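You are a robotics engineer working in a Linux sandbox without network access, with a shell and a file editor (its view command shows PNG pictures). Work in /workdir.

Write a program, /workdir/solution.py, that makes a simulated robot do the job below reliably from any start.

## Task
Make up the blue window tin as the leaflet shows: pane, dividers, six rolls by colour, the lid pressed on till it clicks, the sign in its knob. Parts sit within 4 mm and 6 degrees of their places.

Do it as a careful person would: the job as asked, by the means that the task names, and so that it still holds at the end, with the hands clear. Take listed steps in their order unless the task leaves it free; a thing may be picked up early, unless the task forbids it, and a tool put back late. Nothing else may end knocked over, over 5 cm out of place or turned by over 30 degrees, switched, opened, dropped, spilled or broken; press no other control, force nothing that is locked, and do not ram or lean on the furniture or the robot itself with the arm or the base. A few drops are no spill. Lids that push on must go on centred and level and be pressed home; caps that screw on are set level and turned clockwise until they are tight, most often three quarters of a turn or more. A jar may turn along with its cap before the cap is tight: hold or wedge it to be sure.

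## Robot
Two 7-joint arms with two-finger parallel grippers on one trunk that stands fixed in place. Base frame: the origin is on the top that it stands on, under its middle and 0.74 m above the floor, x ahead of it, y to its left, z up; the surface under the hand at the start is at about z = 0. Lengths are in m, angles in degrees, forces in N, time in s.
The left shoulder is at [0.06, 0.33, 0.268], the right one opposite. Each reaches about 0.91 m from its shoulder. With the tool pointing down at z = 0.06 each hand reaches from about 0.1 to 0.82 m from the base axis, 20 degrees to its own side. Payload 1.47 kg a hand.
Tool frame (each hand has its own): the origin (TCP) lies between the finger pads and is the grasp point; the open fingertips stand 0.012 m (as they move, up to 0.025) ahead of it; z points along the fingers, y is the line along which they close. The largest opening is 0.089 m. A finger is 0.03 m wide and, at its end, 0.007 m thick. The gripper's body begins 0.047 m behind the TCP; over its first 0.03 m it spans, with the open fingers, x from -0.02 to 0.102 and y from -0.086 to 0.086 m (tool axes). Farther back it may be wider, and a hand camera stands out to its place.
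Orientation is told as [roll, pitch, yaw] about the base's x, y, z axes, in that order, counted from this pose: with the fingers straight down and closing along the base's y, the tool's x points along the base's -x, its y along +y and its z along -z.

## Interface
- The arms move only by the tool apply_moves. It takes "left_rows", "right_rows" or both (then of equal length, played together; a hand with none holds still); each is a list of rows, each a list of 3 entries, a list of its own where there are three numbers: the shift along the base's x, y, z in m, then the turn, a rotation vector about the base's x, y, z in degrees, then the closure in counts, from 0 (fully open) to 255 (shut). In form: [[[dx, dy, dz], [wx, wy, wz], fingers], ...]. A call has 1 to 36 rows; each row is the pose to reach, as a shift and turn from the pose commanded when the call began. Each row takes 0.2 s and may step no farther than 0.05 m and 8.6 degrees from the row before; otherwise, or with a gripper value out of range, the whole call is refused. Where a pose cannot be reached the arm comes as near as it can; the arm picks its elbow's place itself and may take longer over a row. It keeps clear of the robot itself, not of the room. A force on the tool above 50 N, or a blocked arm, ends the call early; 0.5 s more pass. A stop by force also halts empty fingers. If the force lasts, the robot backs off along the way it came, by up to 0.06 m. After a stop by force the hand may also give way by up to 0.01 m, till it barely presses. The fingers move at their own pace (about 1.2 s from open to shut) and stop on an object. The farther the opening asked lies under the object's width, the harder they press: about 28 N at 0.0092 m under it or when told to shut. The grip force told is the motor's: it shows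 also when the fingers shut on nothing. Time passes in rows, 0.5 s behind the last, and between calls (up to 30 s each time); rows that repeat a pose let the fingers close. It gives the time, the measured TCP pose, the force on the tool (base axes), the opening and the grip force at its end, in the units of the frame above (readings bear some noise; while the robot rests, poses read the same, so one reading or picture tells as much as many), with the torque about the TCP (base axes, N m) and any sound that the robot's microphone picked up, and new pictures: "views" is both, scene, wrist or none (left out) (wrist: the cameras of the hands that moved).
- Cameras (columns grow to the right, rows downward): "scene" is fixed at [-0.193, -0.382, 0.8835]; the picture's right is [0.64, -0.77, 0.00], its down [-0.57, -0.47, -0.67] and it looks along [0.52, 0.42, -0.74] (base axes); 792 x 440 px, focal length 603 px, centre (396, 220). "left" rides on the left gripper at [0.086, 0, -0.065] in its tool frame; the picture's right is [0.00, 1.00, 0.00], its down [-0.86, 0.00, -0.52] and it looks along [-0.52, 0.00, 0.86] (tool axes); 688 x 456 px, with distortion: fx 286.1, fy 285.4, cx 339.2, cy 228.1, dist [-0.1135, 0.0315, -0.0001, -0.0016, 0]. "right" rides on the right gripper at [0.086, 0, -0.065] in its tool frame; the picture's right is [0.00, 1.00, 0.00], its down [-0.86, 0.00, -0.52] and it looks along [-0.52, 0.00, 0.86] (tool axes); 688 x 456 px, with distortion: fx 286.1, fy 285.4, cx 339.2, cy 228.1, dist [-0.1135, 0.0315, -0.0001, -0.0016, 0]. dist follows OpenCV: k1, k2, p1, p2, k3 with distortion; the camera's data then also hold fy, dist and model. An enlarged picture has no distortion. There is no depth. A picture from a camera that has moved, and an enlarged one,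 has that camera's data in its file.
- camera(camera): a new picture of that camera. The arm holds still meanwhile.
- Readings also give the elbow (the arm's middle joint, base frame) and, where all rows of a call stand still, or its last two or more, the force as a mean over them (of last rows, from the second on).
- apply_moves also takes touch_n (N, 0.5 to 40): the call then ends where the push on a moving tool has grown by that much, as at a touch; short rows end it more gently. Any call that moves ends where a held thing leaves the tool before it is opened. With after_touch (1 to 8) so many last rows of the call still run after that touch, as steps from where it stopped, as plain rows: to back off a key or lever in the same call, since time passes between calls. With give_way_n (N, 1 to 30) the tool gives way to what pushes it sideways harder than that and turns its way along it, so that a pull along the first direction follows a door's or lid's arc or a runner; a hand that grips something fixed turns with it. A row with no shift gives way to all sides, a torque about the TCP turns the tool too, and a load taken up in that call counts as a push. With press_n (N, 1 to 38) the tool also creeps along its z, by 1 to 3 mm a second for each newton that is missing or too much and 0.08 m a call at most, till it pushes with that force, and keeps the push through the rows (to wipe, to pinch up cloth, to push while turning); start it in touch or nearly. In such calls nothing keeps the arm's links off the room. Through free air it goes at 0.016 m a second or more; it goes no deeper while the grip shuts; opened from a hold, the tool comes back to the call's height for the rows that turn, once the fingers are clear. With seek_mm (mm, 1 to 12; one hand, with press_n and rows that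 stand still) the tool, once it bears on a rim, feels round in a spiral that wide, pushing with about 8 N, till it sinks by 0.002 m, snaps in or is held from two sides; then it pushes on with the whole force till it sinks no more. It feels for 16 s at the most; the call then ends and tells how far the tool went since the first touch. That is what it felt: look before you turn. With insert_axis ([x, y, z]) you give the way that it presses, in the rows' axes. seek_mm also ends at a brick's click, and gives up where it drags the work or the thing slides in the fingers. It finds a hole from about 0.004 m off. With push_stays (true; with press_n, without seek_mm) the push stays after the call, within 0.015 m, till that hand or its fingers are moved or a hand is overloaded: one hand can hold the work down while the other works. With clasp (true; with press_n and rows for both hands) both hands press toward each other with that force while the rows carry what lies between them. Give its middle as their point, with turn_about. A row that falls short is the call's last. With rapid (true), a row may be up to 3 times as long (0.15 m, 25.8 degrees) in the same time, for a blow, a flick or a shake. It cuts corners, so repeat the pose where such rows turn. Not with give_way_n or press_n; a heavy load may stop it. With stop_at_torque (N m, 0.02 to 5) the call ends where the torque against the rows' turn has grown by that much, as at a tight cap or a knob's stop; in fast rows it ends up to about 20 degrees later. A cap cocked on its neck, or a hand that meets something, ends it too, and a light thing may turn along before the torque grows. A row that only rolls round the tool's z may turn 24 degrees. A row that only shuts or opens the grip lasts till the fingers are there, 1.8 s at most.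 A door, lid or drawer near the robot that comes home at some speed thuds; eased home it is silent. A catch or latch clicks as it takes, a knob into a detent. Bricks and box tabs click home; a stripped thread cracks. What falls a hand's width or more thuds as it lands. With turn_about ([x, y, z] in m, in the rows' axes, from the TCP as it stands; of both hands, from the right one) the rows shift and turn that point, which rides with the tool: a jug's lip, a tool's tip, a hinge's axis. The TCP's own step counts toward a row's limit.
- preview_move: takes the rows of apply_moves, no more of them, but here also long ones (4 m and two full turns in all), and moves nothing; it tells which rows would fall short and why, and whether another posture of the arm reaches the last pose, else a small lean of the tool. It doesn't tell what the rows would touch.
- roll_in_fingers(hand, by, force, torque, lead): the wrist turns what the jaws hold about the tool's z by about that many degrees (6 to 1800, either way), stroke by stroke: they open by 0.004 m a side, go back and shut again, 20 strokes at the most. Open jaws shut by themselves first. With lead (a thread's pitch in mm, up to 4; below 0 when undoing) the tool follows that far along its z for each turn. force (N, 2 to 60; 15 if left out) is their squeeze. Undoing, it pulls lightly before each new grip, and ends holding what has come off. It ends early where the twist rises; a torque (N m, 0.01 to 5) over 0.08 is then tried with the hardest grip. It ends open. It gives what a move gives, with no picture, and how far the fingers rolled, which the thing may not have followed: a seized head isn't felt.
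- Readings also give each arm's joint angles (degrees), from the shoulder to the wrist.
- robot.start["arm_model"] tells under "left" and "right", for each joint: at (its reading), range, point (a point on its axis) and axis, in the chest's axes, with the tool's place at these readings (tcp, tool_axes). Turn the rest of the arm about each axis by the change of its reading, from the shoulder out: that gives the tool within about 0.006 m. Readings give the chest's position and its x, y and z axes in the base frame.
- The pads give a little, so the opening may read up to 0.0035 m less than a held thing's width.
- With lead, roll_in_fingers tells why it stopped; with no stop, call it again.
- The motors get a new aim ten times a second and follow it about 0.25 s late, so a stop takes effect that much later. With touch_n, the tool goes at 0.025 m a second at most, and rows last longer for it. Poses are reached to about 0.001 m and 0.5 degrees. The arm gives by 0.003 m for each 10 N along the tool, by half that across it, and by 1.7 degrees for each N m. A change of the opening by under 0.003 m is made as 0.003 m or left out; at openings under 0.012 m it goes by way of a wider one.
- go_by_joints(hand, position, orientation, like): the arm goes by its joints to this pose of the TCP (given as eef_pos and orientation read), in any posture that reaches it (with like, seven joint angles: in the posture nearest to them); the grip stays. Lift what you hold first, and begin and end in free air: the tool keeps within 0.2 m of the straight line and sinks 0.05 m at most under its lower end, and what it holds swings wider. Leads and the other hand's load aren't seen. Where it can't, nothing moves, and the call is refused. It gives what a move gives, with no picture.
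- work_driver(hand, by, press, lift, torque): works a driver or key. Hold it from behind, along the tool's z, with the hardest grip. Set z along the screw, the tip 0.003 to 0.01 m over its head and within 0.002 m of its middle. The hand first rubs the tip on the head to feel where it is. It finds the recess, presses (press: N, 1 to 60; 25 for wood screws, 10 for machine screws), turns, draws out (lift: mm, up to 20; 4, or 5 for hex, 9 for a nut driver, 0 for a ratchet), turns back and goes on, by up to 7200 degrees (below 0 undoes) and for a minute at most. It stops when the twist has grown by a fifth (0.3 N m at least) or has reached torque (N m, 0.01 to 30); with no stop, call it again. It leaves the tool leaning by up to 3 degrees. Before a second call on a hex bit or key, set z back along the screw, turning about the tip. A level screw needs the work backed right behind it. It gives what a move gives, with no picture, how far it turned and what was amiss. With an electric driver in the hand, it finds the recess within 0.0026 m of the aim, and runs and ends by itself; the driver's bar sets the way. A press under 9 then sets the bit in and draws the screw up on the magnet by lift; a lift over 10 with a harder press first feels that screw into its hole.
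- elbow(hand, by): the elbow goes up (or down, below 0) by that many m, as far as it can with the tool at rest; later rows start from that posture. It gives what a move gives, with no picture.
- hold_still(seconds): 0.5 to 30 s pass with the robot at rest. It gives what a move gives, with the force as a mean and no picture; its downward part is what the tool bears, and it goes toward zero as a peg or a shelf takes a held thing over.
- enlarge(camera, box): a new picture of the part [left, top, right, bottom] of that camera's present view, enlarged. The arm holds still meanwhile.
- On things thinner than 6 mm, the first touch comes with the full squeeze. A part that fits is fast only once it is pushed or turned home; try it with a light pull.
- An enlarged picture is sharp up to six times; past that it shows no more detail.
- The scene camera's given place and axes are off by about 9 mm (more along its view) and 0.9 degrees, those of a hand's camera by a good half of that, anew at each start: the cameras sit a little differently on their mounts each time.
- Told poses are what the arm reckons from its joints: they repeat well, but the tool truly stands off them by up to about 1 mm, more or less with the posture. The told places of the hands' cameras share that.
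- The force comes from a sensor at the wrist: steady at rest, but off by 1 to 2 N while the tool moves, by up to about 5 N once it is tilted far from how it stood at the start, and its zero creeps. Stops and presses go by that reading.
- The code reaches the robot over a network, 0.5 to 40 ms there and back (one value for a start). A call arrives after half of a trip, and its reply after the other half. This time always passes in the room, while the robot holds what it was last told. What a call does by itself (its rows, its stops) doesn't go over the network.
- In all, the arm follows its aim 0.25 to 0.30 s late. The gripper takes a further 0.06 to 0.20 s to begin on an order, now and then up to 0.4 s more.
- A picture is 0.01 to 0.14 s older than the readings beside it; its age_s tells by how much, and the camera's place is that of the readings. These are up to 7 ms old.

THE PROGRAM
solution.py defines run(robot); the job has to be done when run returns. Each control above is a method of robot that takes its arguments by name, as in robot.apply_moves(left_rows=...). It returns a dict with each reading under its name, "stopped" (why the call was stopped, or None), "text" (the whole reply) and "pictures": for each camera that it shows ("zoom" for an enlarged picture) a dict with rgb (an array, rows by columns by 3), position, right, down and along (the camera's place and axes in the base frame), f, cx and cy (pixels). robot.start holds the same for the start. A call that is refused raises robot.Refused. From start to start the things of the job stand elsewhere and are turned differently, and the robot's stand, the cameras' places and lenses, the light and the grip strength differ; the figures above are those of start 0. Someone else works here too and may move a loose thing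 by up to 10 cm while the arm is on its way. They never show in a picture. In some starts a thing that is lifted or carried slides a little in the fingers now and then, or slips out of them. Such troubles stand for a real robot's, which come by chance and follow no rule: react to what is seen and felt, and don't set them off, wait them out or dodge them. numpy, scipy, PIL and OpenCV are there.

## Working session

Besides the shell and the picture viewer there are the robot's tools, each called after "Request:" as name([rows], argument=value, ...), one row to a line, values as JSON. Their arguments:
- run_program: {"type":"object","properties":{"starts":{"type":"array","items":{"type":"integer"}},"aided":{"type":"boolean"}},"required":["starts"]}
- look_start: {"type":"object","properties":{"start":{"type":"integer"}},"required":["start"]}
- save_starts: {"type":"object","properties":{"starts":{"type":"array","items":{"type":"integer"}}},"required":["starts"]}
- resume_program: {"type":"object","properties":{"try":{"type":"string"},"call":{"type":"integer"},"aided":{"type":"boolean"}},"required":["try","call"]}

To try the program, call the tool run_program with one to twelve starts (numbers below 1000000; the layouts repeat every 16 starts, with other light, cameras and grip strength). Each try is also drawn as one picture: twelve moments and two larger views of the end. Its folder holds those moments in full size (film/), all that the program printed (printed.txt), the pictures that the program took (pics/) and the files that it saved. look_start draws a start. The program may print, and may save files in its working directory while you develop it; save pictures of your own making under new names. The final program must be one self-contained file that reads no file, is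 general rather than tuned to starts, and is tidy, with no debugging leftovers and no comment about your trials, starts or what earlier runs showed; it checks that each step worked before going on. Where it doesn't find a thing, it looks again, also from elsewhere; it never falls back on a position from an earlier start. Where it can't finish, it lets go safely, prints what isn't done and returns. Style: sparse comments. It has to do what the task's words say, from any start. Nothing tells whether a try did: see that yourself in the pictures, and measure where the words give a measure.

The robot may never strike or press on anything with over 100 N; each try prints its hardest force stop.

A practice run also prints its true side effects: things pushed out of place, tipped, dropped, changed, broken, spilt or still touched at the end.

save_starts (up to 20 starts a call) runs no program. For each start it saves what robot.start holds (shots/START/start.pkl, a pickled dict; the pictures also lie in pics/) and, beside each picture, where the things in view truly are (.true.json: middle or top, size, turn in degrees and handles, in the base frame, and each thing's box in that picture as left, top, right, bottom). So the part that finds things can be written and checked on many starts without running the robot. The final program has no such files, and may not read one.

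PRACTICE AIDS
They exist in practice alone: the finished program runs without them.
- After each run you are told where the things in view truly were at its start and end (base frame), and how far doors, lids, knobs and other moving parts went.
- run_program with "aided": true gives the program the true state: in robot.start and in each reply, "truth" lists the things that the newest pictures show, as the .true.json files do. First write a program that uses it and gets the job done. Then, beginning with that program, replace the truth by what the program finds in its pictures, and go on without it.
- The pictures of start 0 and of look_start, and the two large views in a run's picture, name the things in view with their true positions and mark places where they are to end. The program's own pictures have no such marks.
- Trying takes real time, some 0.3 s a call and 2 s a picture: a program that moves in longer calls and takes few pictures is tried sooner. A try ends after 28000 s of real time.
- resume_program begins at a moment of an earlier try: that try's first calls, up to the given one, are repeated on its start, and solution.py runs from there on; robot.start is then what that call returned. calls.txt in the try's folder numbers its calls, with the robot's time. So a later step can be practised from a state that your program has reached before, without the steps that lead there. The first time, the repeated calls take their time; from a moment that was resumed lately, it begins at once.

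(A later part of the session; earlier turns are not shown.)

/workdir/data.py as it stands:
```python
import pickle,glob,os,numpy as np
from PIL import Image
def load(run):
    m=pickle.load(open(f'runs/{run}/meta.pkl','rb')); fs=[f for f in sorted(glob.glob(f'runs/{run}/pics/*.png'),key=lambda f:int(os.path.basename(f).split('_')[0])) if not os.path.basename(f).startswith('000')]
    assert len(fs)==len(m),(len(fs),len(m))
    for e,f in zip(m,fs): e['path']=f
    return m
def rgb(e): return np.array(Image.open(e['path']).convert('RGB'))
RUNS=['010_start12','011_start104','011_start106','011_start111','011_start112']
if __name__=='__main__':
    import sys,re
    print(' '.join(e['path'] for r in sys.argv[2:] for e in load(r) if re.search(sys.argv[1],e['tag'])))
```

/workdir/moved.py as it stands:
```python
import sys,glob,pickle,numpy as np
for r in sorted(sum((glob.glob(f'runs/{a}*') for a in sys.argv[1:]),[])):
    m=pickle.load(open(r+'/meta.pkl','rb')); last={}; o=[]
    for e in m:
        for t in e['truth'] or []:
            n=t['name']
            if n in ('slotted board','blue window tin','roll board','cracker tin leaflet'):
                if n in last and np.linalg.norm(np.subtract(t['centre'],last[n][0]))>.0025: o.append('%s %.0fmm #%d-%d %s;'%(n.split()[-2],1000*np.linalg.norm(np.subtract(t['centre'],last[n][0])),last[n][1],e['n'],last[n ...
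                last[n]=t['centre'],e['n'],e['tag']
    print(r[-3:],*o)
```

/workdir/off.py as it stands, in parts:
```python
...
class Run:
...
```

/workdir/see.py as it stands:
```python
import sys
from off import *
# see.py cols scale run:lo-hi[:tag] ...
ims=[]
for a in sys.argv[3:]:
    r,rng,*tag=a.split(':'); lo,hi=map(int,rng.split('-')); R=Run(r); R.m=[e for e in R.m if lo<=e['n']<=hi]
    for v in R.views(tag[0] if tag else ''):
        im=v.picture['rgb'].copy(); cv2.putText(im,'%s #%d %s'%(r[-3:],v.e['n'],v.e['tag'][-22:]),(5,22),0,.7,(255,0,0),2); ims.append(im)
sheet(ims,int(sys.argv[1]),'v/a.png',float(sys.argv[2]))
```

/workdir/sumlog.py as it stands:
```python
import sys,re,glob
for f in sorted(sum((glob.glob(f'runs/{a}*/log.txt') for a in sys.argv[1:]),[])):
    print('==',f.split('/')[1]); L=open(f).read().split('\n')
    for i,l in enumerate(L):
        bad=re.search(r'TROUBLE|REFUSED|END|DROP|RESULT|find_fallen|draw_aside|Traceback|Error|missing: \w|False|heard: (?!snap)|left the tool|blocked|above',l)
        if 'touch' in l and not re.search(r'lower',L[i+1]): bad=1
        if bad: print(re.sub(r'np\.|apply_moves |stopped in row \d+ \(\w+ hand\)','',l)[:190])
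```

Request:
run_program(starts=[340,341,342,345,346,347,349], aided=true)

```text
start 340: the program ran to its end; ended at 1431 s after 792 calls; force stops 1, the hardest at 63 N; side effects: none; picture: runs/025_start340/film.png
truly, at the start (base frame, m): blue window tin middle [0.212, -0.036, 0.045], turned -12.0 degrees; window pane middle [0.399, 0.305, 0.05], turned -88.0 degrees; long divider middle [0.349, 0.303, 0.036], turned -88.0 degrees; short divider middle [0.251, 0.269, 0.036], turned -88.0 degrees; short divider middle [0.298, 0.331, 0.036], turned -88.0 degrees; yellow sign middle [0.199, 0.296, 0.036], turned -88.0 degrees; white cracker roll middle [0.402, -0.305, 0.057], turned -71.0 degrees; white cracker roll middle [0.53, -0.477, 0.025], turned 10.0 degrees; pink cracker roll middle [0.415, -0.389, 0.057], turned -31.0 degrees; pink cracker roll middle [0.47, -0.209, 0.057], turned -111.0 degrees; green cracker roll middle [0.389, -0.221, 0.057], turned -111.0 degrees; green cracker roll middle [0.495, -0.293, 0.057], turned -44.0 degrees; blue tin lid middle [0.271, -0.325, 0.038], turned -81.0 degrees; cracker tin leaflet middle [0.585, 0.019, 0.133], turned -84.0 degrees; roll board middle [0.35, -0.313, 0.004], turned -81.0 degrees
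truly, at the end (base frame, m): blue window tin middle [0.181, -0.026, 0.045], turned -21.0 degrees; window pane middle [0.398, 0.305, 0.05], turned -88.0 degrees; long divider middle [0.181, -0.024, 0.032], turned -21.0 degrees; short divider middle [0.214, -0.037, 0.032], turned -111.0 degrees; short divider middle [0.148, -0.011, 0.032], turned -110.0 degrees; yellow sign middle [0.199, 0.296, 0.036], turned -88.0 degrees; white cracker roll middle [0.402, -0.305, 0.057], turned -71.0 degrees; white cracker roll middle [0.101, -0.03, 0.053], turned -63.0 degrees; pink cracker roll middle [0.193, 0.008, 0.053], turned 37.0 degrees; pink cracker roll middle [0.393, -0.091, 0.025], turned -162.0 degrees; green cracker roll middle [0.389, -0.221, 0.057], turned -111.0 degrees; green cracker roll middle [0.495, -0.293, 0.057], turned -44.0 degrees; blue tin lid middle [0.271, -0.325, 0.038], turned -81.0 degrees; slotted board middle [0.299, 0.301, 0.011], turned -88.0 degrees; roll board middle [0.35, -0.313, 0.004], turned -81.0 degrees
Trying again: the white roll is not in the fingers.
Trying again: stopped (right hand): the force on the tool passed its limit at 63 N (the readings are from after the stop); the commanded pose is now the measured one.
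Trying again: the white roll is not where it was.
Trying again: the pink roll is not in the fingers.
Not done: pane, white roll, pink roll, green roll, green roll, lid, sign

start 341: the program ran to its end; ended at 937 s after 538 calls; force stops 0; side effects: none; picture: runs/025_start341/film.png
truly, at the start (base frame, m): blue window tin middle [0.234, 0.071, 0.045], turned 102.0 degrees; window pane middle [0.451, 0.394, 0.05], turned -86.0 degrees; long divider middle [0.401, 0.391, 0.036], turned -86.0 degrees; short divider middle [0.303, 0.354, 0.036], turned -86.0 degrees; short divider middle [0.349, 0.418, 0.036], turned -86.0 degrees; yellow sign middle [0.251, 0.381, 0.036], turned -86.0 degrees; white cracker roll middle [0.45, -0.246, 0.057], turned -79.0 degrees; white cracker roll middle [0.554, -0.322, 0.057], turned 82.0 degrees; pink cracker roll middle [0.452, -0.331, 0.057], turned -39.0 degrees; pink cracker roll middle [0.498, -0.03, 0.049], turned -10.0 degrees; green cracker roll middle [0.448, -0.161, 0.057], turned -119.0 degrees; green cracker roll middle [0.532, -0.244, 0.057], turned -79.0 degrees; blue tin lid middle [0.318, -0.249, 0.038], turned -89.0 degrees; cracker tin leaflet middle [0.632, 0.119, 0.133], turned -87.0 degrees; slotted board middle [0.351, 0.388, 0.011], turned -86.0 degrees; roll board middle [0.398, -0.247, 0.004], turned -89.0 degrees
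truly, at the end (base frame, m): blue window tin middle [0.233, 0.071, 0.045], turned 102.0 degrees; window pane middle [0.442, 0.395, 0.05], turned -87.0 degrees; long divider middle [0.231, 0.071, 0.032], turned 101.0 degrees; short divider middle [0.238, 0.036, 0.032], turned -168.0 degrees; short divider middle [0.376, 0.397, 0.021], turned -87.0 degrees; yellow sign middle [0.242, 0.384, 0.036], turned -87.0 degrees; white cracker roll middle [0.45, -0.246, 0.057], turned -79.0 degrees; white cracker roll middle [0.554, -0.322, 0.057], turned 82.0 degrees; pink cracker roll middle [0.452, -0.331, 0.057], turned -39.0 degrees; pink cracker roll middle [0.498, -0.03, 0.049], turned -10.0 degrees; green cracker roll middle [0.448, -0.161, 0.057], turned -119.0 degrees; green cracker roll middle [0.532, -0.244, 0.057], turned -79.0 degrees; blue tin lid middle [0.318, -0.249, 0.038], turned -89.0 degrees; slotted board middle [0.341, 0.39, 0.011], turned -87.0 degrees; roll board middle [0.398, -0.247, 0.004], turned -89.0 degrees
Trying again: the short divider is not in the fingers.
Trying again: the short divider is not in the fingers.
Trying again: the hand met something beside the short divider.
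Trying again: the hand met something beside the short divider.
Trying again: the short divider is not where it was.
Trying again: the hand met something beside the short divider.
Not done: pane, short divider, white roll, white roll, pink roll, pink roll, green roll, green roll, lid, sign

start 342: the program ran to its end; ended at 941 s after 558 calls; force stops 0; side effects: none; picture: runs/025_start342/film.png
truly, at the start (base frame, m): blue window tin middle [0.221, 0.012, 0.045], turned -73.0 degrees; window pane middle [0.402, 0.314, 0.05], turned -81.0 degrees; long divider middle [0.353, 0.306, 0.036], turned -81.0 degrees; short divider middle [0.259, 0.26, 0.036], turned -81.0 degrees; short divider middle [0.299, 0.327, 0.036], turned -81.0 degrees; yellow sign middle [0.205, 0.282, 0.036], turned -81.0 degrees; white cracker roll middle [0.384, -0.284, 0.057], turned -73.0 degrees; white cracker roll middle [0.475, -0.358, 0.057], turned -33.0 degrees; pink cracker roll middle [0.394, -0.368, 0.057], turned -33.0 degrees; pink cracker roll middle [0.455, -0.19, 0.057], turned -113.0 degrees; green cracker roll middle [0.374, -0.199, 0.057], turned -113.0 degrees; green cracker roll middle [0.465, -0.274, 0.057], turned -73.0 degrees; blue tin lid middle [0.248, -0.308, 0.038], turned 94.0 degrees; cracker tin leaflet middle [0.579, 0.051, 0.133], turned -85.0 degrees; roll board middle [0.332, -0.29, 0.004], turned -83.0 degrees; slotted board middle [0.304, 0.298, 0.011], turned -81.0 degrees
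truly, at the end (base frame, m): blue window tin middle [0.222, 0.012, 0.045], turned -73.0 degrees; window pane middle [0.401, 0.314, 0.05], turned -81.0 degrees; long divider middle [0.224, 0.012, 0.032], turned -73.0 degrees; short divider middle [0.214, 0.047, 0.032], turned -163.0 degrees; short divider middle [0.235, -0.022, 0.032], turned 17.0 degrees; yellow sign middle [0.204, 0.281, 0.036], turned -81.0 degrees; white cracker roll middle [0.172, 0.071, 0.053], turned 11.0 degrees; white cracker roll middle [0.475, -0.359, 0.057], turned -33.0 degrees; pink cracker roll middle [0.394, -0.368, 0.057], turned -33.0 degrees; pink cracker roll middle [0.455, -0.19, 0.057], turned -113.0 degrees; green cracker roll middle [0.236, -0.126, 0.025], turned 107.0 degrees; green cracker roll middle [0.279, -0.047, 0.053], turned -57.0 degrees; blue tin lid middle [0.248, -0.308, 0.038], turned 94.0 degrees; slotted board middle [0.303, 0.298, 0.011], turned -81.0 degrees; roll board middle [0.332, -0.29, 0.004], turned -83.0 degrees
Trying again: the white roll is not in the fingers.
Trying again: the green roll is not in the fingers.
Not done: pane, white roll, pink roll, pink roll, green roll, lid, sign

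start 345: the program ran to its end; ended at 861 s after 468 calls; force stops 0; side effects: none; picture: runs/025_start345/film.png
truly, at the start (base frame, m): blue window tin middle [0.217, -0.15, 0.045], turned 115.0 degrees; window pane middle [0.45, 0.173, 0.05], turned -88.0 degrees; long divider middle [0.4, 0.171, 0.036], turned -88.0 degrees; short divider middle [0.301, 0.138, 0.036], turned -88.0 degrees; short divider middle [0.349, 0.2, 0.036], turned -88.0 degrees; yellow sign middle [0.25, 0.166, 0.036], turned -88.0 degrees; white cracker roll middle [0.405, -0.44, 0.057], turned -76.0 degrees; white cracker roll middle [0.492, -0.52, 0.057], turned -36.0 degrees; pink cracker roll middle [0.41, -0.525, 0.057], turned -36.0 degrees; pink cracker roll middle [0.484, -0.249, 0.049], turned -30.0 degrees; green cracker roll middle [0.399, -0.356, 0.057], turned -116.0 degrees; green cracker roll middle [0.486, -0.435, 0.057], turned -76.0 degrees; blue tin lid middle [0.238, -0.485, 0.037], turned -90.0 degrees; cracker tin leaflet middle [0.624, -0.091, 0.133], turned -88.0 degrees; roll board middle [0.353, -0.444, 0.004], turned -86.0 degrees; slotted board middle [0.35, 0.17, 0.011], turned -88.0 degrees
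truly, at the end (base frame, m): blue window tin middle [0.216, -0.15, 0.045], turned 115.0 degrees; window pane middle [0.45, 0.174, 0.05], turned -88.0 degrees; long divider middle [0.215, -0.151, 0.032], turned -65.0 degrees; short divider middle [0.199, -0.118, 0.032], turned -155.0 degrees; short divider middle [0.23, -0.184, 0.032], turned 25.0 degrees; yellow sign middle [0.25, 0.166, 0.036], turned -88.0 degrees; white cracker roll middle [0.405, -0.44, 0.057], turned -76.0 degrees; white cracker roll middle [0.277, -0.202, 0.053], turned 81.0 degrees; pink cracker roll middle [0.41, -0.525, 0.057], turned -36.0 degrees; pink cracker roll middle [0.484, -0.249, 0.049], turned -30.0 degrees; green cracker roll middle [0.216, -0.071, 0.053], turned -147.0 degrees; green cracker roll middle [0.486, -0.435, 0.057], turned -76.0 degrees; blue tin lid middle [0.238, -0.485, 0.037], turned -90.0 degrees; slotted board middle [0.35, 0.17, 0.011], turned -88.0 degrees; roll board middle [0.353, -0.444, 0.004], turned -86.0 degrees
Trying again: the white roll is not in the fingers.
Trying again: the green roll is not in the fingers.
Not done: pane, white roll, pink roll, pink roll, green roll, lid, sign

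start 346: the program ran to its end; ended at 1021 s after 542 calls; force stops 0; side effects: st pink was dropped, not set down; st green was dropped, not set down; picture: runs/025_start346/film.png
truly, at the start (base frame, m): blue window tin middle [0.264, 0.186, 0.045], turned 109.0 degrees; window pane middle [0.486, 0.448, 0.05], turned -98.0 degrees; long divider middle [0.437, 0.455, 0.036], turned -98.0 degrees; short divider middle [0.333, 0.438, 0.036], turned -98.0 degrees; short divider middle [0.391, 0.491, 0.036], turned -98.0 degrees; yellow sign middle [0.288, 0.475, 0.036], turned -98.0 degrees; white cracker roll middle [0.388, -0.157, 0.057], turned -84.0 degrees; white cracker roll middle [0.57, -0.303, 0.025], turned -98.0 degrees; pink cracker roll middle [0.379, -0.281, 0.057], turned 9.0 degrees; pink cracker roll middle [0.476, -0.078, 0.057], turned -124.0 degrees; green cracker roll middle [0.382, -0.056, 0.057], turned -134.0 degrees; green cracker roll middle [0.561, -0.251, 0.025], turned -98.0 degrees; blue tin lid middle [0.21, -0.143, 0.038], turned 71.0 degrees; roll board middle [0.337, -0.153, 0.004], turned -94.0 degrees; cracker tin leaflet middle [0.627, 0.192, 0.133], turned -94.0 degrees; slotted board middle [0.387, 0.462, 0.011], turned -98.0 degrees
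truly, at the end (base frame, m): blue window tin middle [0.264, 0.186, 0.045], turned 108.0 degrees; window pane middle [0.484, 0.448, 0.05], turned -98.0 degrees; long divider middle [0.262, 0.186, 0.032], turned 108.0 degrees; short divider middle [0.273, 0.152, 0.032], turned -162.0 degrees; short divider middle [0.25, 0.22, 0.032], turned -162.0 degrees; yellow sign middle [0.286, 0.475, 0.036], turned -98.0 degrees; white cracker roll middle [0.388, -0.157, 0.057], turned -84.0 degrees; white cracker roll middle [0.57, -0.303, 0.025], turned -98.0 degrees; pink cracker roll middle [0.379, -0.281, 0.057], turned 9.0 degrees; pink cracker roll middle [0.295, 0.197, 0.053], turned -135.0 degrees; green cracker roll middle [0.381, -0.056, 0.057], turned -133.0 degrees; green cracker roll middle [0.273, 0.266, 0.053], turned -92.0 degrees; blue tin lid middle [0.21, -0.143, 0.038], turned 71.0 degrees; roll board middle [0.337, -0.153, 0.004], turned -94.0 degrees; slotted board middle [0.385, 0.462, 0.011], turned -98.0 degrees
Trying again: the pink roll is not in the fingers.
Trying again: the green roll is not where it was.
Trying again: the green roll is not in the fingers.
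Not done: pane, white roll, white roll, pink roll, green roll, lid, sign

start 347: the program ran to its end; ended at 1137 s after 629 calls; force stops 0; side effects: none; picture: runs/025_start347/film.png
truly, at the start (base frame, m): blue window tin middle [0.225, 0.076, 0.045], turned 165.0 degrees; window pane middle [0.387, 0.421, 0.05], turned -79.0 degrees; long divider middle [0.338, 0.411, 0.036], turned -79.0 degrees; short divider middle [0.245, 0.362, 0.036], turned -79.0 degrees; short divider middle [0.283, 0.431, 0.036], turned -79.0 degrees; yellow sign middle [0.191, 0.382, 0.036], turned -79.0 degrees; white cracker roll middle [0.394, -0.194, 0.057], turned -75.0 degrees; white cracker roll middle [0.513, -0.371, 0.025], turned 8.0 degrees; pink cracker roll middle [0.402, -0.279, 0.057], turned -35.0 degrees; pink cracker roll middle [0.468, -0.102, 0.057], turned -115.0 degrees; green cracker roll middle [0.386, -0.11, 0.057], turned -115.0 degrees; green cracker roll middle [0.476, -0.187, 0.057], turned -75.0 degrees; blue tin lid middle [0.263, -0.206, 0.038], turned -85.0 degrees; cracker tin leaflet middle [0.583, 0.134, 0.133], turned -85.0 degrees; roll board middle [0.342, -0.199, 0.004], turned -85.0 degrees; slotted board middle [0.289, 0.401, 0.011], turned -79.0 degrees
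truly, at the end (base frame, m): blue window tin middle [0.224, 0.076, 0.045], turned 165.0 degrees; window pane middle [0.386, 0.421, 0.05], turned -78.0 degrees; long divider middle [0.223, 0.074, 0.032], turned 165.0 degrees; short divider middle [0.188, 0.083, 0.032], turned -105.0 degrees; short divider middle [0.258, 0.064, 0.032], turned 75.0 degrees; yellow sign middle [0.19, 0.381, 0.036], turned -78.0 degrees; white cracker roll middle [0.397, -0.194, 0.033], turned 125.0 degrees; white cracker roll middle [0.284, 0.02, 0.053], turned 23.0 degrees; pink cracker roll middle [0.404, -0.282, 0.057], turned -35.0 degrees; pink cracker roll middle [0.231, 0.107, 0.053], turned 48.0 degrees; green cracker roll middle [0.386, -0.11, 0.057], turned -115.0 degrees; green cracker roll middle [0.483, -0.186, 0.057], turned -73.0 degrees; blue tin lid middle [0.262, -0.206, 0.038], turned -85.0 degrees; slotted board middle [0.288, 0.401, 0.011], turned -78.0 degrees; roll board middle [0.342, -0.199, 0.004], turned -85.0 degrees
Trying again: the white roll is not in the fingers.
Trying again: the pink roll is not in the fingers.
Not done: pane, white roll, pink roll, green roll, green roll, lid, sign

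start 349: the program ran to its end; ended at 944 s after 514 calls; force stops 0; side effects: none; picture: runs/025_start349/film.png
truly, at the start (base frame, m): blue window tin middle [0.336, 0.185, 0.045], turned 28.0 degrees; window pane middle [0.518, 0.472, 0.05], turned -87.0 degrees; long divider middle [0.468, 0.469, 0.036], turned -87.0 degrees; short divider middle [0.37, 0.434, 0.036], turned -87.0 degrees; short divider middle [0.417, 0.497, 0.036], turned -87.0 degrees; yellow sign middle [0.318, 0.462, 0.036], turned -87.0 degrees; white cracker roll middle [0.394, -0.13, 0.057], turned -88.0 degrees; white cracker roll middle [0.46, -0.339, 0.025], turned -12.0 degrees; pink cracker roll middle [0.383, -0.214, 0.057], turned -48.0 degrees; pink cracker roll middle [0.487, -0.056, 0.057], turned -128.0 degrees; green cracker roll middle [0.406, -0.046, 0.057], turned -128.0 degrees; green cracker roll middle [0.491, -0.148, 0.057], turned -72.0 degrees; blue tin lid middle [0.244, -0.149, 0.037], turned -95.0 degrees; roll board middle [0.343, -0.123, 0.004], turned -98.0 degrees; slotted board middle [0.418, 0.467, 0.011], turned -87.0 degrees; cracker tin leaflet middle [0.65, 0.145, 0.133], turned -96.0 degrees
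truly, at the end (base frame, m): blue window tin middle [0.336, 0.188, 0.045], turned 27.0 degrees; window pane middle [0.518, 0.472, 0.05], turned -87.0 degrees; long divider middle [0.335, 0.189, 0.032], turned -153.0 degrees; short divider middle [0.303, 0.173, 0.032], turned 117.0 degrees; short divider middle [0.367, 0.206, 0.032], turned 117.0 degrees; yellow sign middle [0.318, 0.462, 0.036], turned -87.0 degrees; white cracker roll middle [0.394, -0.13, 0.057], turned -88.0 degrees; white cracker roll middle [0.232, 0.038, 0.025], turned -98.0 degrees; pink cracker roll middle [0.383, -0.214, 0.057], turned -48.0 degrees; pink cracker roll middle [0.487, -0.057, 0.057], turned -128.0 degrees; green cracker roll middle [0.406, -0.046, 0.057], turned -128.0 degrees; green cracker roll middle [0.491, -0.148, 0.057], turned -72.0 degrees; blue tin lid middle [0.244, -0.149, 0.037], turned -95.0 degrees; roll board middle [0.343, -0.123, 0.004], turned -98.0 degrees; slotted board middle [0.418, 0.467, 0.011], turned -87.0 degrees
Trying again: the white roll is not in the fingers.
Trying again: the right hand falls short.
Trying again: the hand met something beside the white roll.
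Trying again: the hand met something beside the white roll.
Not done: pane, white roll, white roll, pink roll, pink roll, green roll, green roll, lid, sign
```

```bash
cd /workdir; python3 sumlog.py 025_start340 025_start341 025_start349 | sed 's/stops so far[^|]*|//'; python3 moved.py 025 | cut -c1-400; grep -E "inspect:short|pick:short" runs/025_start341/log.txt | cut -c1-220;  grep -E "inspect:white|pick:white|find_parts" runs/025_start34[09]/log.txt | cut -c16-240
```

```text
== 025_start340
   485   #276 left [277.7 6.5 301.1] F [-0.2, 1.6, 1.5] w 0.0619 heard: thud
   489 DROP white roll 0.34 [277.7 6.5 301.1][-159.1 31.6 155.9]
   490 TROUBLE #279 set_in:white_roll the white roll is not in the fingers []
   530 find_parts #306 white roll None  missing: white roll
   558 find_fallen:white_roll #319 [0.82, 0.4, 0.35, 0.36, 0.31, 0.34] [299.4 -10.6 52.6][0.0 0.0 0.0] vs truth [-0.6 -0.6 -0.4] tilt 0
   635 TROUBLE #357 set_in:white_roll stopped (right hand): the force on the tool passed its limit at 63 N (the readings are from after the stop); the commanded pose is now the measured one 
   680 find_parts #387 white roll None  missing: white roll
   713 find_fallen:white_roll #402 [0.4, 0.35, 0.41, 0.33, 0.32, 0.4] None 
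   800 check:white_roll #455 False [0.35, 0.3, 0.31, 0.38, 0.38, 0.27] False 
   800 find_fallen:white_roll #455 [0.51, 0.51, 0.48, 0.47, 0.45, 0.45] [254.4 1.5 132.3][1.5 27.9 110.0] vs truth [-26.9 -8.9 75.7] tilt 0
   854 TROUBLE #481 inspect:white_roll the white roll is not where it was [0.43]
   887 find_parts #506 white roll None  missing: white roll
   920 find_fallen:white_roll #521 [0.94, 0.42, 0.4, 0.39, 0.44, 0.41] [248.4 -13.3 53.0][0.0 0.0 0.0] vs truth [0.4 -0.3 0.0] tilt 0
   996 tin_in_place #560 (False_, [0.2])
  1027 find_parts #583  missing: pink roll,green roll
  1119 check:white_roll #626 False [0.88, 0.88] [2.6 -3.5 0.2][0.0 0.0 0.0] vs truth [0.1 -0.2 0.2] tilt 0
  1259   #699 right [419.9 -169.6 239.7] F [-0.6, 0.3, -0.2] w 0.0616 heard: thud | stops so far: 1, the hardest at 63 N
  1262 DROP pink roll 0.18 [419.9 -169.6 239.6][179.9 0.0 29.2]
  1263 TROUBLE #702 set_in:pink_roll the pink roll is not in the fingers []
  1426 RESULT [('long divider', 1, True), ('short divider', 1, True), ('short divider', 1, True), ('white roll', 5, True), ('pink roll', 2, True)]
  1430 END mem 525 [('pane', 0), ('white roll', 0), ('white roll', 5), ('pink roll', 2), ('pink roll', 0), ('green roll', 0), ('green roll', 0), ('lid', 0), ('sign', 0)]
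== 025_start341
   247   #138 left [302.9 354.2 168.6] F [0.3, 0.1, 0.0] w 0.0 : the held thing left the tool
   247 TROUBLE #138 pick:short_divider the short divider is not in the fingers [0.77]
   351   #198 go_by_joints left [380.4 328.1 242.5] F [0.6, 0.4, 0.1] w 0.0 heard: thud | stopped (left hand): the held thing left the tool
   351 TROUBLE #198 set_in:short_divider the short divider is not in the fingers []
   387 find_parts #225 short divider [300.5 356.1 8.0][0.0 0.0 93.6] vs truth [1.2 1.4 -0.0] tilt 0 missing: short divider
   542 find_parts #312  missing: short divider
   567 find_fallen:short_divider #324 [0.76, 0.76, 0.75, 0.68, 0.65, 0.74] [359.5 393.2 12.8][67.9 -1.2 93.1] vs truth [-0.5 2.0 1.2] tilt 66
   634   #357 left [358.2 443.6 58.3] F [-1.0, 0.2, -0.1] w 0.0648 : touch
   635 TROUBLE #358 pick:short_divider the hand met something beside the short divider [0.82]
   692   #394 left [357.9 448.6 57.9] F [-0.2, 0.4, -0.4] w 0.0648 : touch
   692 TROUBLE #395 pick:short_divider the hand met something beside the short divider [0.98]
   755   #430 left [382.6 393.4 49.1] F [-0.3, 0.2, 0.4] w 0.03 : touch
   764 draw_aside:short_divider #434 
   776 TROUBLE #444 inspect:short_divider the short divider is not where it was [0.18, 0.18, 0.19]
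   813 find_parts #471 short divider None  missing: short divider
   839 find_fallen:short_divider #483 [0.87, 0.84, 0.84, 0.84, 0.63, 0.64] [350.0 395.4 13.1][69.8 -0.3 92.7] vs truth [-0.4 1.6 0.9] tilt 65
   904   #516 left [361.7 344.8 56.0] F [0.0, -0.3, 0.9] w 0.0648 : touch
   905 TROUBLE #517 pick:short_divider the hand met something beside the short divider [0.82]
   934 RESULT [('long divider', 1, True), ('short divider', 3, True), ('short divider', 5, False), ('white roll', 0, False), ('pink roll', 0, False)]
   937 END mem 437 [('pane', 0), ('short divider', 3), ('short divider', 5), ('white roll', 0), ('white roll', 0), ('pink roll', 0), ('pink roll', 0), ('green roll', 0), ('green roll', 0), (
== 025_start349
   434   #225 left [326.0 68.3 298.4] F [0.0, 2.3, -1.4] w 0.0621 heard: thud
   438 DROP white roll 0.38 [326.0 68.2 298.4][161.1 28.9 24.4]
   439 TROUBLE #228 set_in:white_roll the white roll is not in the fingers []
   542   #285 right [238.4 44.7 74.0] F [-0.2, 0.3, -0.1] w 0.0304 : touch
   550 draw_aside:white_roll #289 
   588   #310 right [240.0 45.4 75.3] F [-0.1, -0.2, 0.2] w 0.0304 : touch
   594 TROUBLE #313 draw_aside:white_roll the right hand falls short []
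   657   #348 right [234.1 47.6 74.6] F [-0.6, 0.2, 0.4] w 0.0299 : touch
   665 draw_aside:white_roll #352 
   706   #375 right [233.7 36.5 74.3] F [-0.7, 0.2, 0.2] w 0.0297 : touch
   714 draw_aside:white_roll #379 
   756   #402 right [234.4 40.0 73.9] F [-0.4, 0.2, -0.1] w 0.0299 : touch
   760   #404 right [231.6 15.7 79.9] F [-0.6, 0.2, -0.4] w 0.0299 : touch
   765 draw_aside:white_roll #407 
   806   #431 right [234.6 51.2 79.2] F [-0.4, -0.7, 0.6] w 0.06 : touch
   807 TROUBLE #432 pick:white_roll the hand met something beside the white roll [0.55]
   871   #469 right [232.8 41.8 74.6] F [-0.5, 0.3, 0.1] w 0.0304 : touch
   879 draw_aside:white_roll #473 
   919   #497 right [229.7 34.7 35.7] F [-1.2, 0.7, 0.2] w 0.0605 : touch
   920 TROUBLE #498 pick:white_roll the hand met something beside the white roll [0.62]
   939 RESULT [('long divider', 1, True), ('short divider', 1, True), ('short divider', 1, True), ('white roll', 5, False), ('pink roll', 0, False)]
   944 END mem 371 [('pane', 0), ('white roll', 0), ('white roll', 5), ('pink roll', 0), ('pink roll', 0), ('green roll', 0), ('green roll', 0), ('lid', 0), ('sign', 0)]
340 window 55mm #352-365 pick:white_roll; window 22mm #387-392 find_again:white_roll; window 25mm #551-560 pick:white_roll;
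341 slotted 11mm #425-438 inspect:short_divider;
342
345
346
347
349 window 3mm #430-440 pick:white_roll;
   224 inspect:short_divider #129 left [0.9, 0.81, 0.81, 0.04, 0.05] [303.4 354.9 8.2][0.0 0.0 93.4] vs truth [0.9 -0.5 0.2] tilt 0
   247 TROUBLE #138 pick:short_divider the short divider is not in the fingers [0.77]
   327 inspect:short_divider #188 left [0.92, 0.81, 0.81, 0.05, 0.06] [348.5 417.9 8.0][0.0 0.0 93.4] vs truth [-0.1 0.5 0.0] tilt 0
   349 pick:short_divider #197 left [1.0] cost 10 tilt 0 0.0029 
   432 inspect:short_divider #249 left [0.89, 0.81, 0.81, 0.05, 0.05] [302.6 354.9 7.9][0.0 0.0 93.2] vs truth [-0.1 -0.5 -0.1] tilt 0
   455 pick:short_divider #258 left [0.83] cost 10 tilt 0 0.0029 
   615 inspect:short_divider #351 left [0.66, 0.69, 0.78, 0.79, 0.84, 0.84, 0.74, 0.71, 0.84] [359.0 394.8 11.1][67.5 0.0 93.3] vs truth [1.3 0.7 0.2] tilt 66
   635 TROUBLE #358 pick:short_divider the hand met something beside the short divider [0.82]
   674 inspect:short_divider #388 left [0.69, 0.68, 0.75, 0.76, 0.83, 0.85, 0.72, 0.73, 0.84] [359.0 394.9 11.1][67.5 0.1 93.3] vs truth [1.4 0.8 0.2] tilt 66
   692 TROUBLE #395 pick:short_divider the hand met something beside the short divider [0.98]
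   736 inspect:short_divider #425 left [0.65, 0.69, 0.73, 0.78, 0.86, 0.88, 0.78, 0.76, 0.8] [360.4 394.0 13.0][69.5 0.1 92.8] vs truth [0.3 1.8 0.3] tilt 65
   776 TROUBLE #444 inspect:short_divider the short divider is not where it was [0.18, 0.18, 0.19]
   887 inspect:short_divider #510 left [0.69, 0.71, 0.78, 0.79, 0.86, 0.86, 0.75, 0.69, 0.85] [350.0 397.2 11.0][67.5 0.1 92.7] vs truth [1.4 0.7 0.2] tilt 65
   905 TROUBLE #517 pick:short_divider the hand met something beside the short divider [0.82]
40/log.txt:    97 find_parts #64  missing: 
40/log.txt:   416 inspect:white_roll #239 right [0.61] [531.0 -480.1 25.3][174.1 89.3 -84.4] vs truth [-0.2 -0.4 -3.2] tilt 90
40/log.txt:   439 pick:white_roll #248 right [0.65] cost 1 tilt 1 0.0492 [-8.0 0.0 0.0][0.1 90.0 0.0]
40/log.txt:   530 find_parts #306 white roll None  missing: white roll
40/log.txt:   609 inspect:white_roll #347 right [0.85] [300.6 -10.3 52.8][0.0 0.0 0.0] vs truth [0.6 -0.3 -0.2] tilt 0
40/log.txt:   634 pick:white_roll #356 right [0.85] cost 6 tilt 15 0.0532 
40/log.txt:   680 find_parts #387 white roll None  missing: white roll
40/log.txt:   779 find_parts #445  missing: 
40/log.txt:   854 TROUBLE #481 inspect:white_roll the white roll is not where it was [0.43]
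40/log.txt:   887 find_parts #506 white roll None  missing: white roll
40/log.txt:   966 inspect:white_roll #545 right [0.86] [248.7 -12.7 52.6][0.0 0.0 0.0] vs truth [0.7 0.3 -0.4] tilt 0
40/log.txt:   989 pick:white_roll #555 right [0.85] cost 22 tilt 15 0.0496 
40/log.txt:  1027 find_parts #583  missing: pink roll,green roll
40/log.txt:  1141 inspect:white_roll #639 right [0.81] [106.1 -29.7 52.5][0.0 0.0 69.6] vs truth [0.3 -0.0 -0.5] tilt 0
40/log.txt:  1162 pick:white_roll #650 right [0.79] cost 26 tilt 15 0.0499 
40/log.txt:  1298 find_parts #728 pink roll [415.0 -390.6 56.6][0.0 0.0 0.0] vs truth [0.0 -1.6 -0.4] tilt 0 missing: 
49/log.txt:    78 find_parts #51  missing: 
49/log.txt:   364 inspect:white_roll #188 right [0.66] [460.2 -339.2 24.6][179.8 88.3 -102.0] vs truth [0.4 -0.2 -0.2] tilt 90
49/log.txt:   390 pick:white_roll #197 right [0.64] cost 1 tilt 2 0.0488 [-8.0 0.0 0.0][180.0 -90.0 0.0]
49/log.txt:   476 find_parts #255 white roll [238.8 42.3 24.3][5.5 90.0 0.0] vs truth [0.7 -0.7 -0.1] tilt 90 missing: 
49/log.txt:   525 inspect:white_roll #279 right [0.54] [239.3 42.7 20.6][-1.1 88.7 -6.2] vs truth [4.4 -0.3 0.2] tilt 90
49/log.txt:   571 inspect:white_roll #304 right [0.62] [237.9 43.9 24.9][-176.4 88.4 176.0] vs truth [0.2 -1.3 -1.0] tilt 90
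49/log.txt:   640 inspect:white_roll #342 right [0.48] [236.4 45.5 21.5][-0.4 86.9 -10.5] vs truth [3.5 -0.6 -0.7] tilt 90
49/log.txt:   688 inspect:white_roll #368 right [0.59] [233.2 35.3 25.1][-165.8 89.8 -172.7] vs truth [-0.1 -0.9 -1.7] tilt 90
49/log.txt:   736 inspect:white_roll #395 right [0.52] [233.4 37.4 24.1][142.6 89.7 135.2] vs truth [0.9 -1.8 -1.4] tilt 90
49/log.txt:   787 inspect:white_roll #423 right [0.56] [232.2 39.7 25.3][10.6 89.4 -0.8] vs truth [-0.3 -0.6 -1.7] tilt 90
49/log.txt:   807 TROUBLE #432 pick:white_roll the hand met something beside the white roll [0.55]
49/log.txt:   852 inspect:white_roll #462 right [0.6] [232.2 39.4 25.4][38.7 89.8 26.4] vs truth [-0.4 -1.0 -1.7] tilt 90
49/log.txt:   898 inspect:white_roll #489 right [0.54] [230.0 36.5 24.1][93.8 89.8 86.0] vs truth [0.9 -1.8 -1.8] tilt 90
49/log.txt:   920 TROUBLE #498 pick:white_roll the hand met something beside the white roll [0.62]
```

```bash
cd /workdir
sed -n '283,292p;308,316p;428,433p;495,499p' runs/025_start349/calls.txt | cut -c1-260; python3 see.py 4 0.5 025_start349:270-304 025_start349:424-432 025_start349:490-498; grep -h "pick:.* cost" runs/02[0-5]*/log.txt | awk '{for(i=1;i<=NF;i++) if($i=="tilt"){print $2,$(i+2)}}' | sed 's/pick://; s/[a-z]*_roll/roll/' | sort | uniq -c | awk '{printf "%s %s x%s; ",$2,$3,$1}'
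```

```text
283 536.8 s apply_moves
284 541.2 s apply_moves
285 542.5 s apply_moves
286 543.2 s apply_moves
287 547.0 s apply_moves
288 548.6 s apply_moves
289 550.3 s apply_moves
290 552.3 s apply_moves
291 553.4 s go_by_joints
292 555.7 s go_by_joints
308 582.0 s apply_moves
309 586.4 s apply_moves
310 588.1 s apply_moves
311 588.9 s apply_moves
312 592.7 s apply_moves
313 593.8 s apply_moves
314 595.4 s apply_moves
315 597.1 s apply_moves
316 598.1 s go_by_joints
428 801.6 s apply_moves
429 802.6 s hold_still
430 802.6 s camera
431 806.0 s apply_moves
432 806.8 s apply_moves
433 808.1 s apply_moves
495 911.2 s hold_still
496 911.2 s camera
497 918.9 s apply_moves
498 920.0 s apply_moves
499 921.4 s apply_moves
lid 0.0239 x2; lid 0.024 x11; lid 0.0241 x4; long_divider 0.0026 x2; long_divider 0.0027 x3; long_divider 0.0028 x13; long_divider 0.0029 x8; long_divider 0.003 x1; long_divider 0.0559 x1; long_divider 0.056 x1; pane 0.0026 x3; pane 0.0027 x3; pane 0.0028 x13; pane 0.0029 x9; pane 0.003 x1; pane 0.0065 x1; roll 0.0486 x1; roll 0.0488 x15; roll 0.0491 x1; roll 0.0492 x21; roll 0.0493 x7; roll 0.0495 x7; roll 0.0496 x41; roll 0.0497 x5; roll 0.0499 x10; roll 0.05 x15; roll 0.0502 x5; roll 0.0532 x1; short_divider 0.0026 x4; short_divider 0.0027 x6; short_divider 0.0028 x24; short_divider 0.0029 x15; short_divider 0.003 x2; short_divider 0.0542 x1; short_divider 0.056 x1; sign 0.0026 x2; sign 0.0027 x1; sign 0.0028 x8; sign 0.0029 x6; sign 0.0698 x1; 
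```

View /workdir/v/a.png

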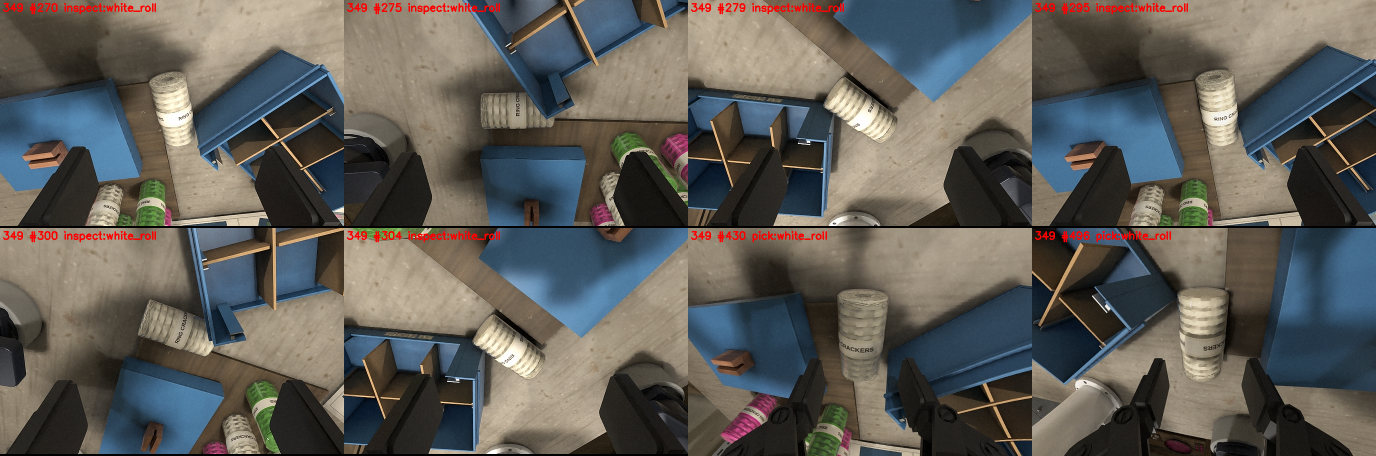

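```bash
cd /workdir && grep -E "#(35[0-9]|54[5-9]|55[0-9]|560) " runs/025_start340/log.txt | sed 's/stops so far[^|]*//' | cut -c1-170; python3 - <<'E'
from off import *
R=Run('025_start340')
for e in R.m:
    if 540<e['n']<570 or 345<e['n']<370:
        print(e['n'],[(t['name'][:8],t['centre'],t['yaw'],t['tilt']) for t in e['truth'] or [] if 'window tin' in t['name'] or ('white' in t['name'] and t['centre'][1]>-.2)],e['state']['right_orientation'])
E
python3 see.py 3 0.6 025_start340:352-352 025_start340:536-560
```

```text
   634 pick:white_roll #356 right [0.85] cost 6 tilt 15 0.0532 
   635   #357 go_by_joints right [169.3 -45.7 270.0] F [7.7, -2.9, 0.6] w 0.0556 | stopped (right hand): the force on the tool passed its limit at 63 N (the readings are 
   635 TROUBLE #357 set_in:white_roll stopped (right hand): the force on the tool passed its limit at 63 N (the readings are from after the stop); the commanded pose is n
   637   #358 go_by_joints right [300.0 -14.5 240.0] F [-0.3, -0.6, -0.1] w 0.0536 
   641   #359 apply_moves right [300.2 -13.9 146.7] F [0.1, 0.1, -0.2] w 0.0396 
   966 inspect:white_roll #545 right [0.86] [248.7 -12.7 52.6][0.0 0.0 0.0] vs truth [0.7 0.3 -0.4] tilt 0
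   968   #546 go_by_joints right [299.7 -11.4 239.9] F [-0.3, 0.2, -0.4] w 0.0888 
   969   #547 go_by_joints right [245.0 -12.0 240.7] F [-0.4, 0.3, 0.0] w 0.0888 
   970   #548 apply_moves right [245.6 -11.3 239.9] F [-0.4, 0.2, -0.2] w 0.0636 
   975   #549 apply_moves right [245.2 -11.4 151.0] F [-0.1, 0.2, -0.1] w 0.0636 
   976   #550 hold_still right [245.1 -11.4 151.2] F [0.1, 0.1, -0.1] w 0.0636 
   981   #552 apply_moves right [245.3 -11.6 106.5] F [-0.1, 0.5, 0.1] w 0.0636 
   987   #553 apply_moves right [245.9 -11.1 107.7] F [0.5, -0.9, 3.3] w 0.0528 
   988   #554 apply_moves right [246.0 -11.1 107.7] F [0.7, -0.9, 3.3] w 0.0528 
   989   #555 apply_moves right [245.1 -12.1 240.4] F [-0.4, 0.4, -0.4] w 0.0496 
   989 pick:white_roll #555 right [0.85] cost 22 tilt 15 0.0496 
   990   #556 go_by_joints right [300.7 -11.7 240.8] F [0.2, 0.3, -0.5] w 0.0496 
   994   #557 go_by_joints right [300.2 -59.3 239.8] F [-0.3, 0.1, -0.9] w 0.0496 
   995   #558 go_by_joints right [81.7 -59.7 239.2] F [0.3, 0.1, -1.5] w 0.0496 
   996   #559 hold_still right [82.0 -59.4 239.4] F [0.2, 0.1, -1.5] w 0.0496 
   996 tin_in_place #560 (np.False_, [0.2])
347 [('blue win', [0.212, -0.036, 0.045], -12.0, 0), ('white cr', [0.3, -0.01, 0.053], 160.0, 0)] [-0.1, 0.2, 113.3]
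352 [('blue win', [0.212, -0.036, 0.045], -12.0, 0), ('white cr', [0.3, -0.01, 0.053], 160.0, 0)] [0.2, 14.8, -100.0]
365 [('blue win', [0.162, -0.04, 0.067], -12.0, 12), ('white cr', [0.253, -0.013, 0.058], 154.0, 12)] [0.1, -0.1, 105.9]
368 [('blue win', [0.162, -0.04, 0.067], -12.0, 12), ('white cr', [0.253, -0.013, 0.058], 154.0, 12)] [-0.2, 22.0, -164.1]
542 [('blue win', [0.16, -0.04, 0.045], -13.0, 0), ('white cr', [0.248, -0.013, 0.053], 153.0, 0)] [0.0, 0.0, -120.7]
545 [('blue win', [0.16, -0.04, 0.045], -13.0, 0), ('white cr', [0.248, -0.013, 0.053], 153.0, 0)] [-0.1, 0.3, 119.3]
551 [('blue win', [0.16, -0.04, 0.045], -13.0, 0), ('white cr', [0.248, -0.013, 0.053], 153.0, 0)] [-0.1, 15.2, 159.8]
560 [('blue win', [0.181, -0.026, 0.045], -21.0, 0), ('white cr', [0.085, -0.054, 0.183], -112.0, 4)] [0.0, 14.9, -102.8]
566 [('blue win', [0.181, -0.026, 0.045], -21.0, 0)] [-0.1, -0.1, 90.0]
```

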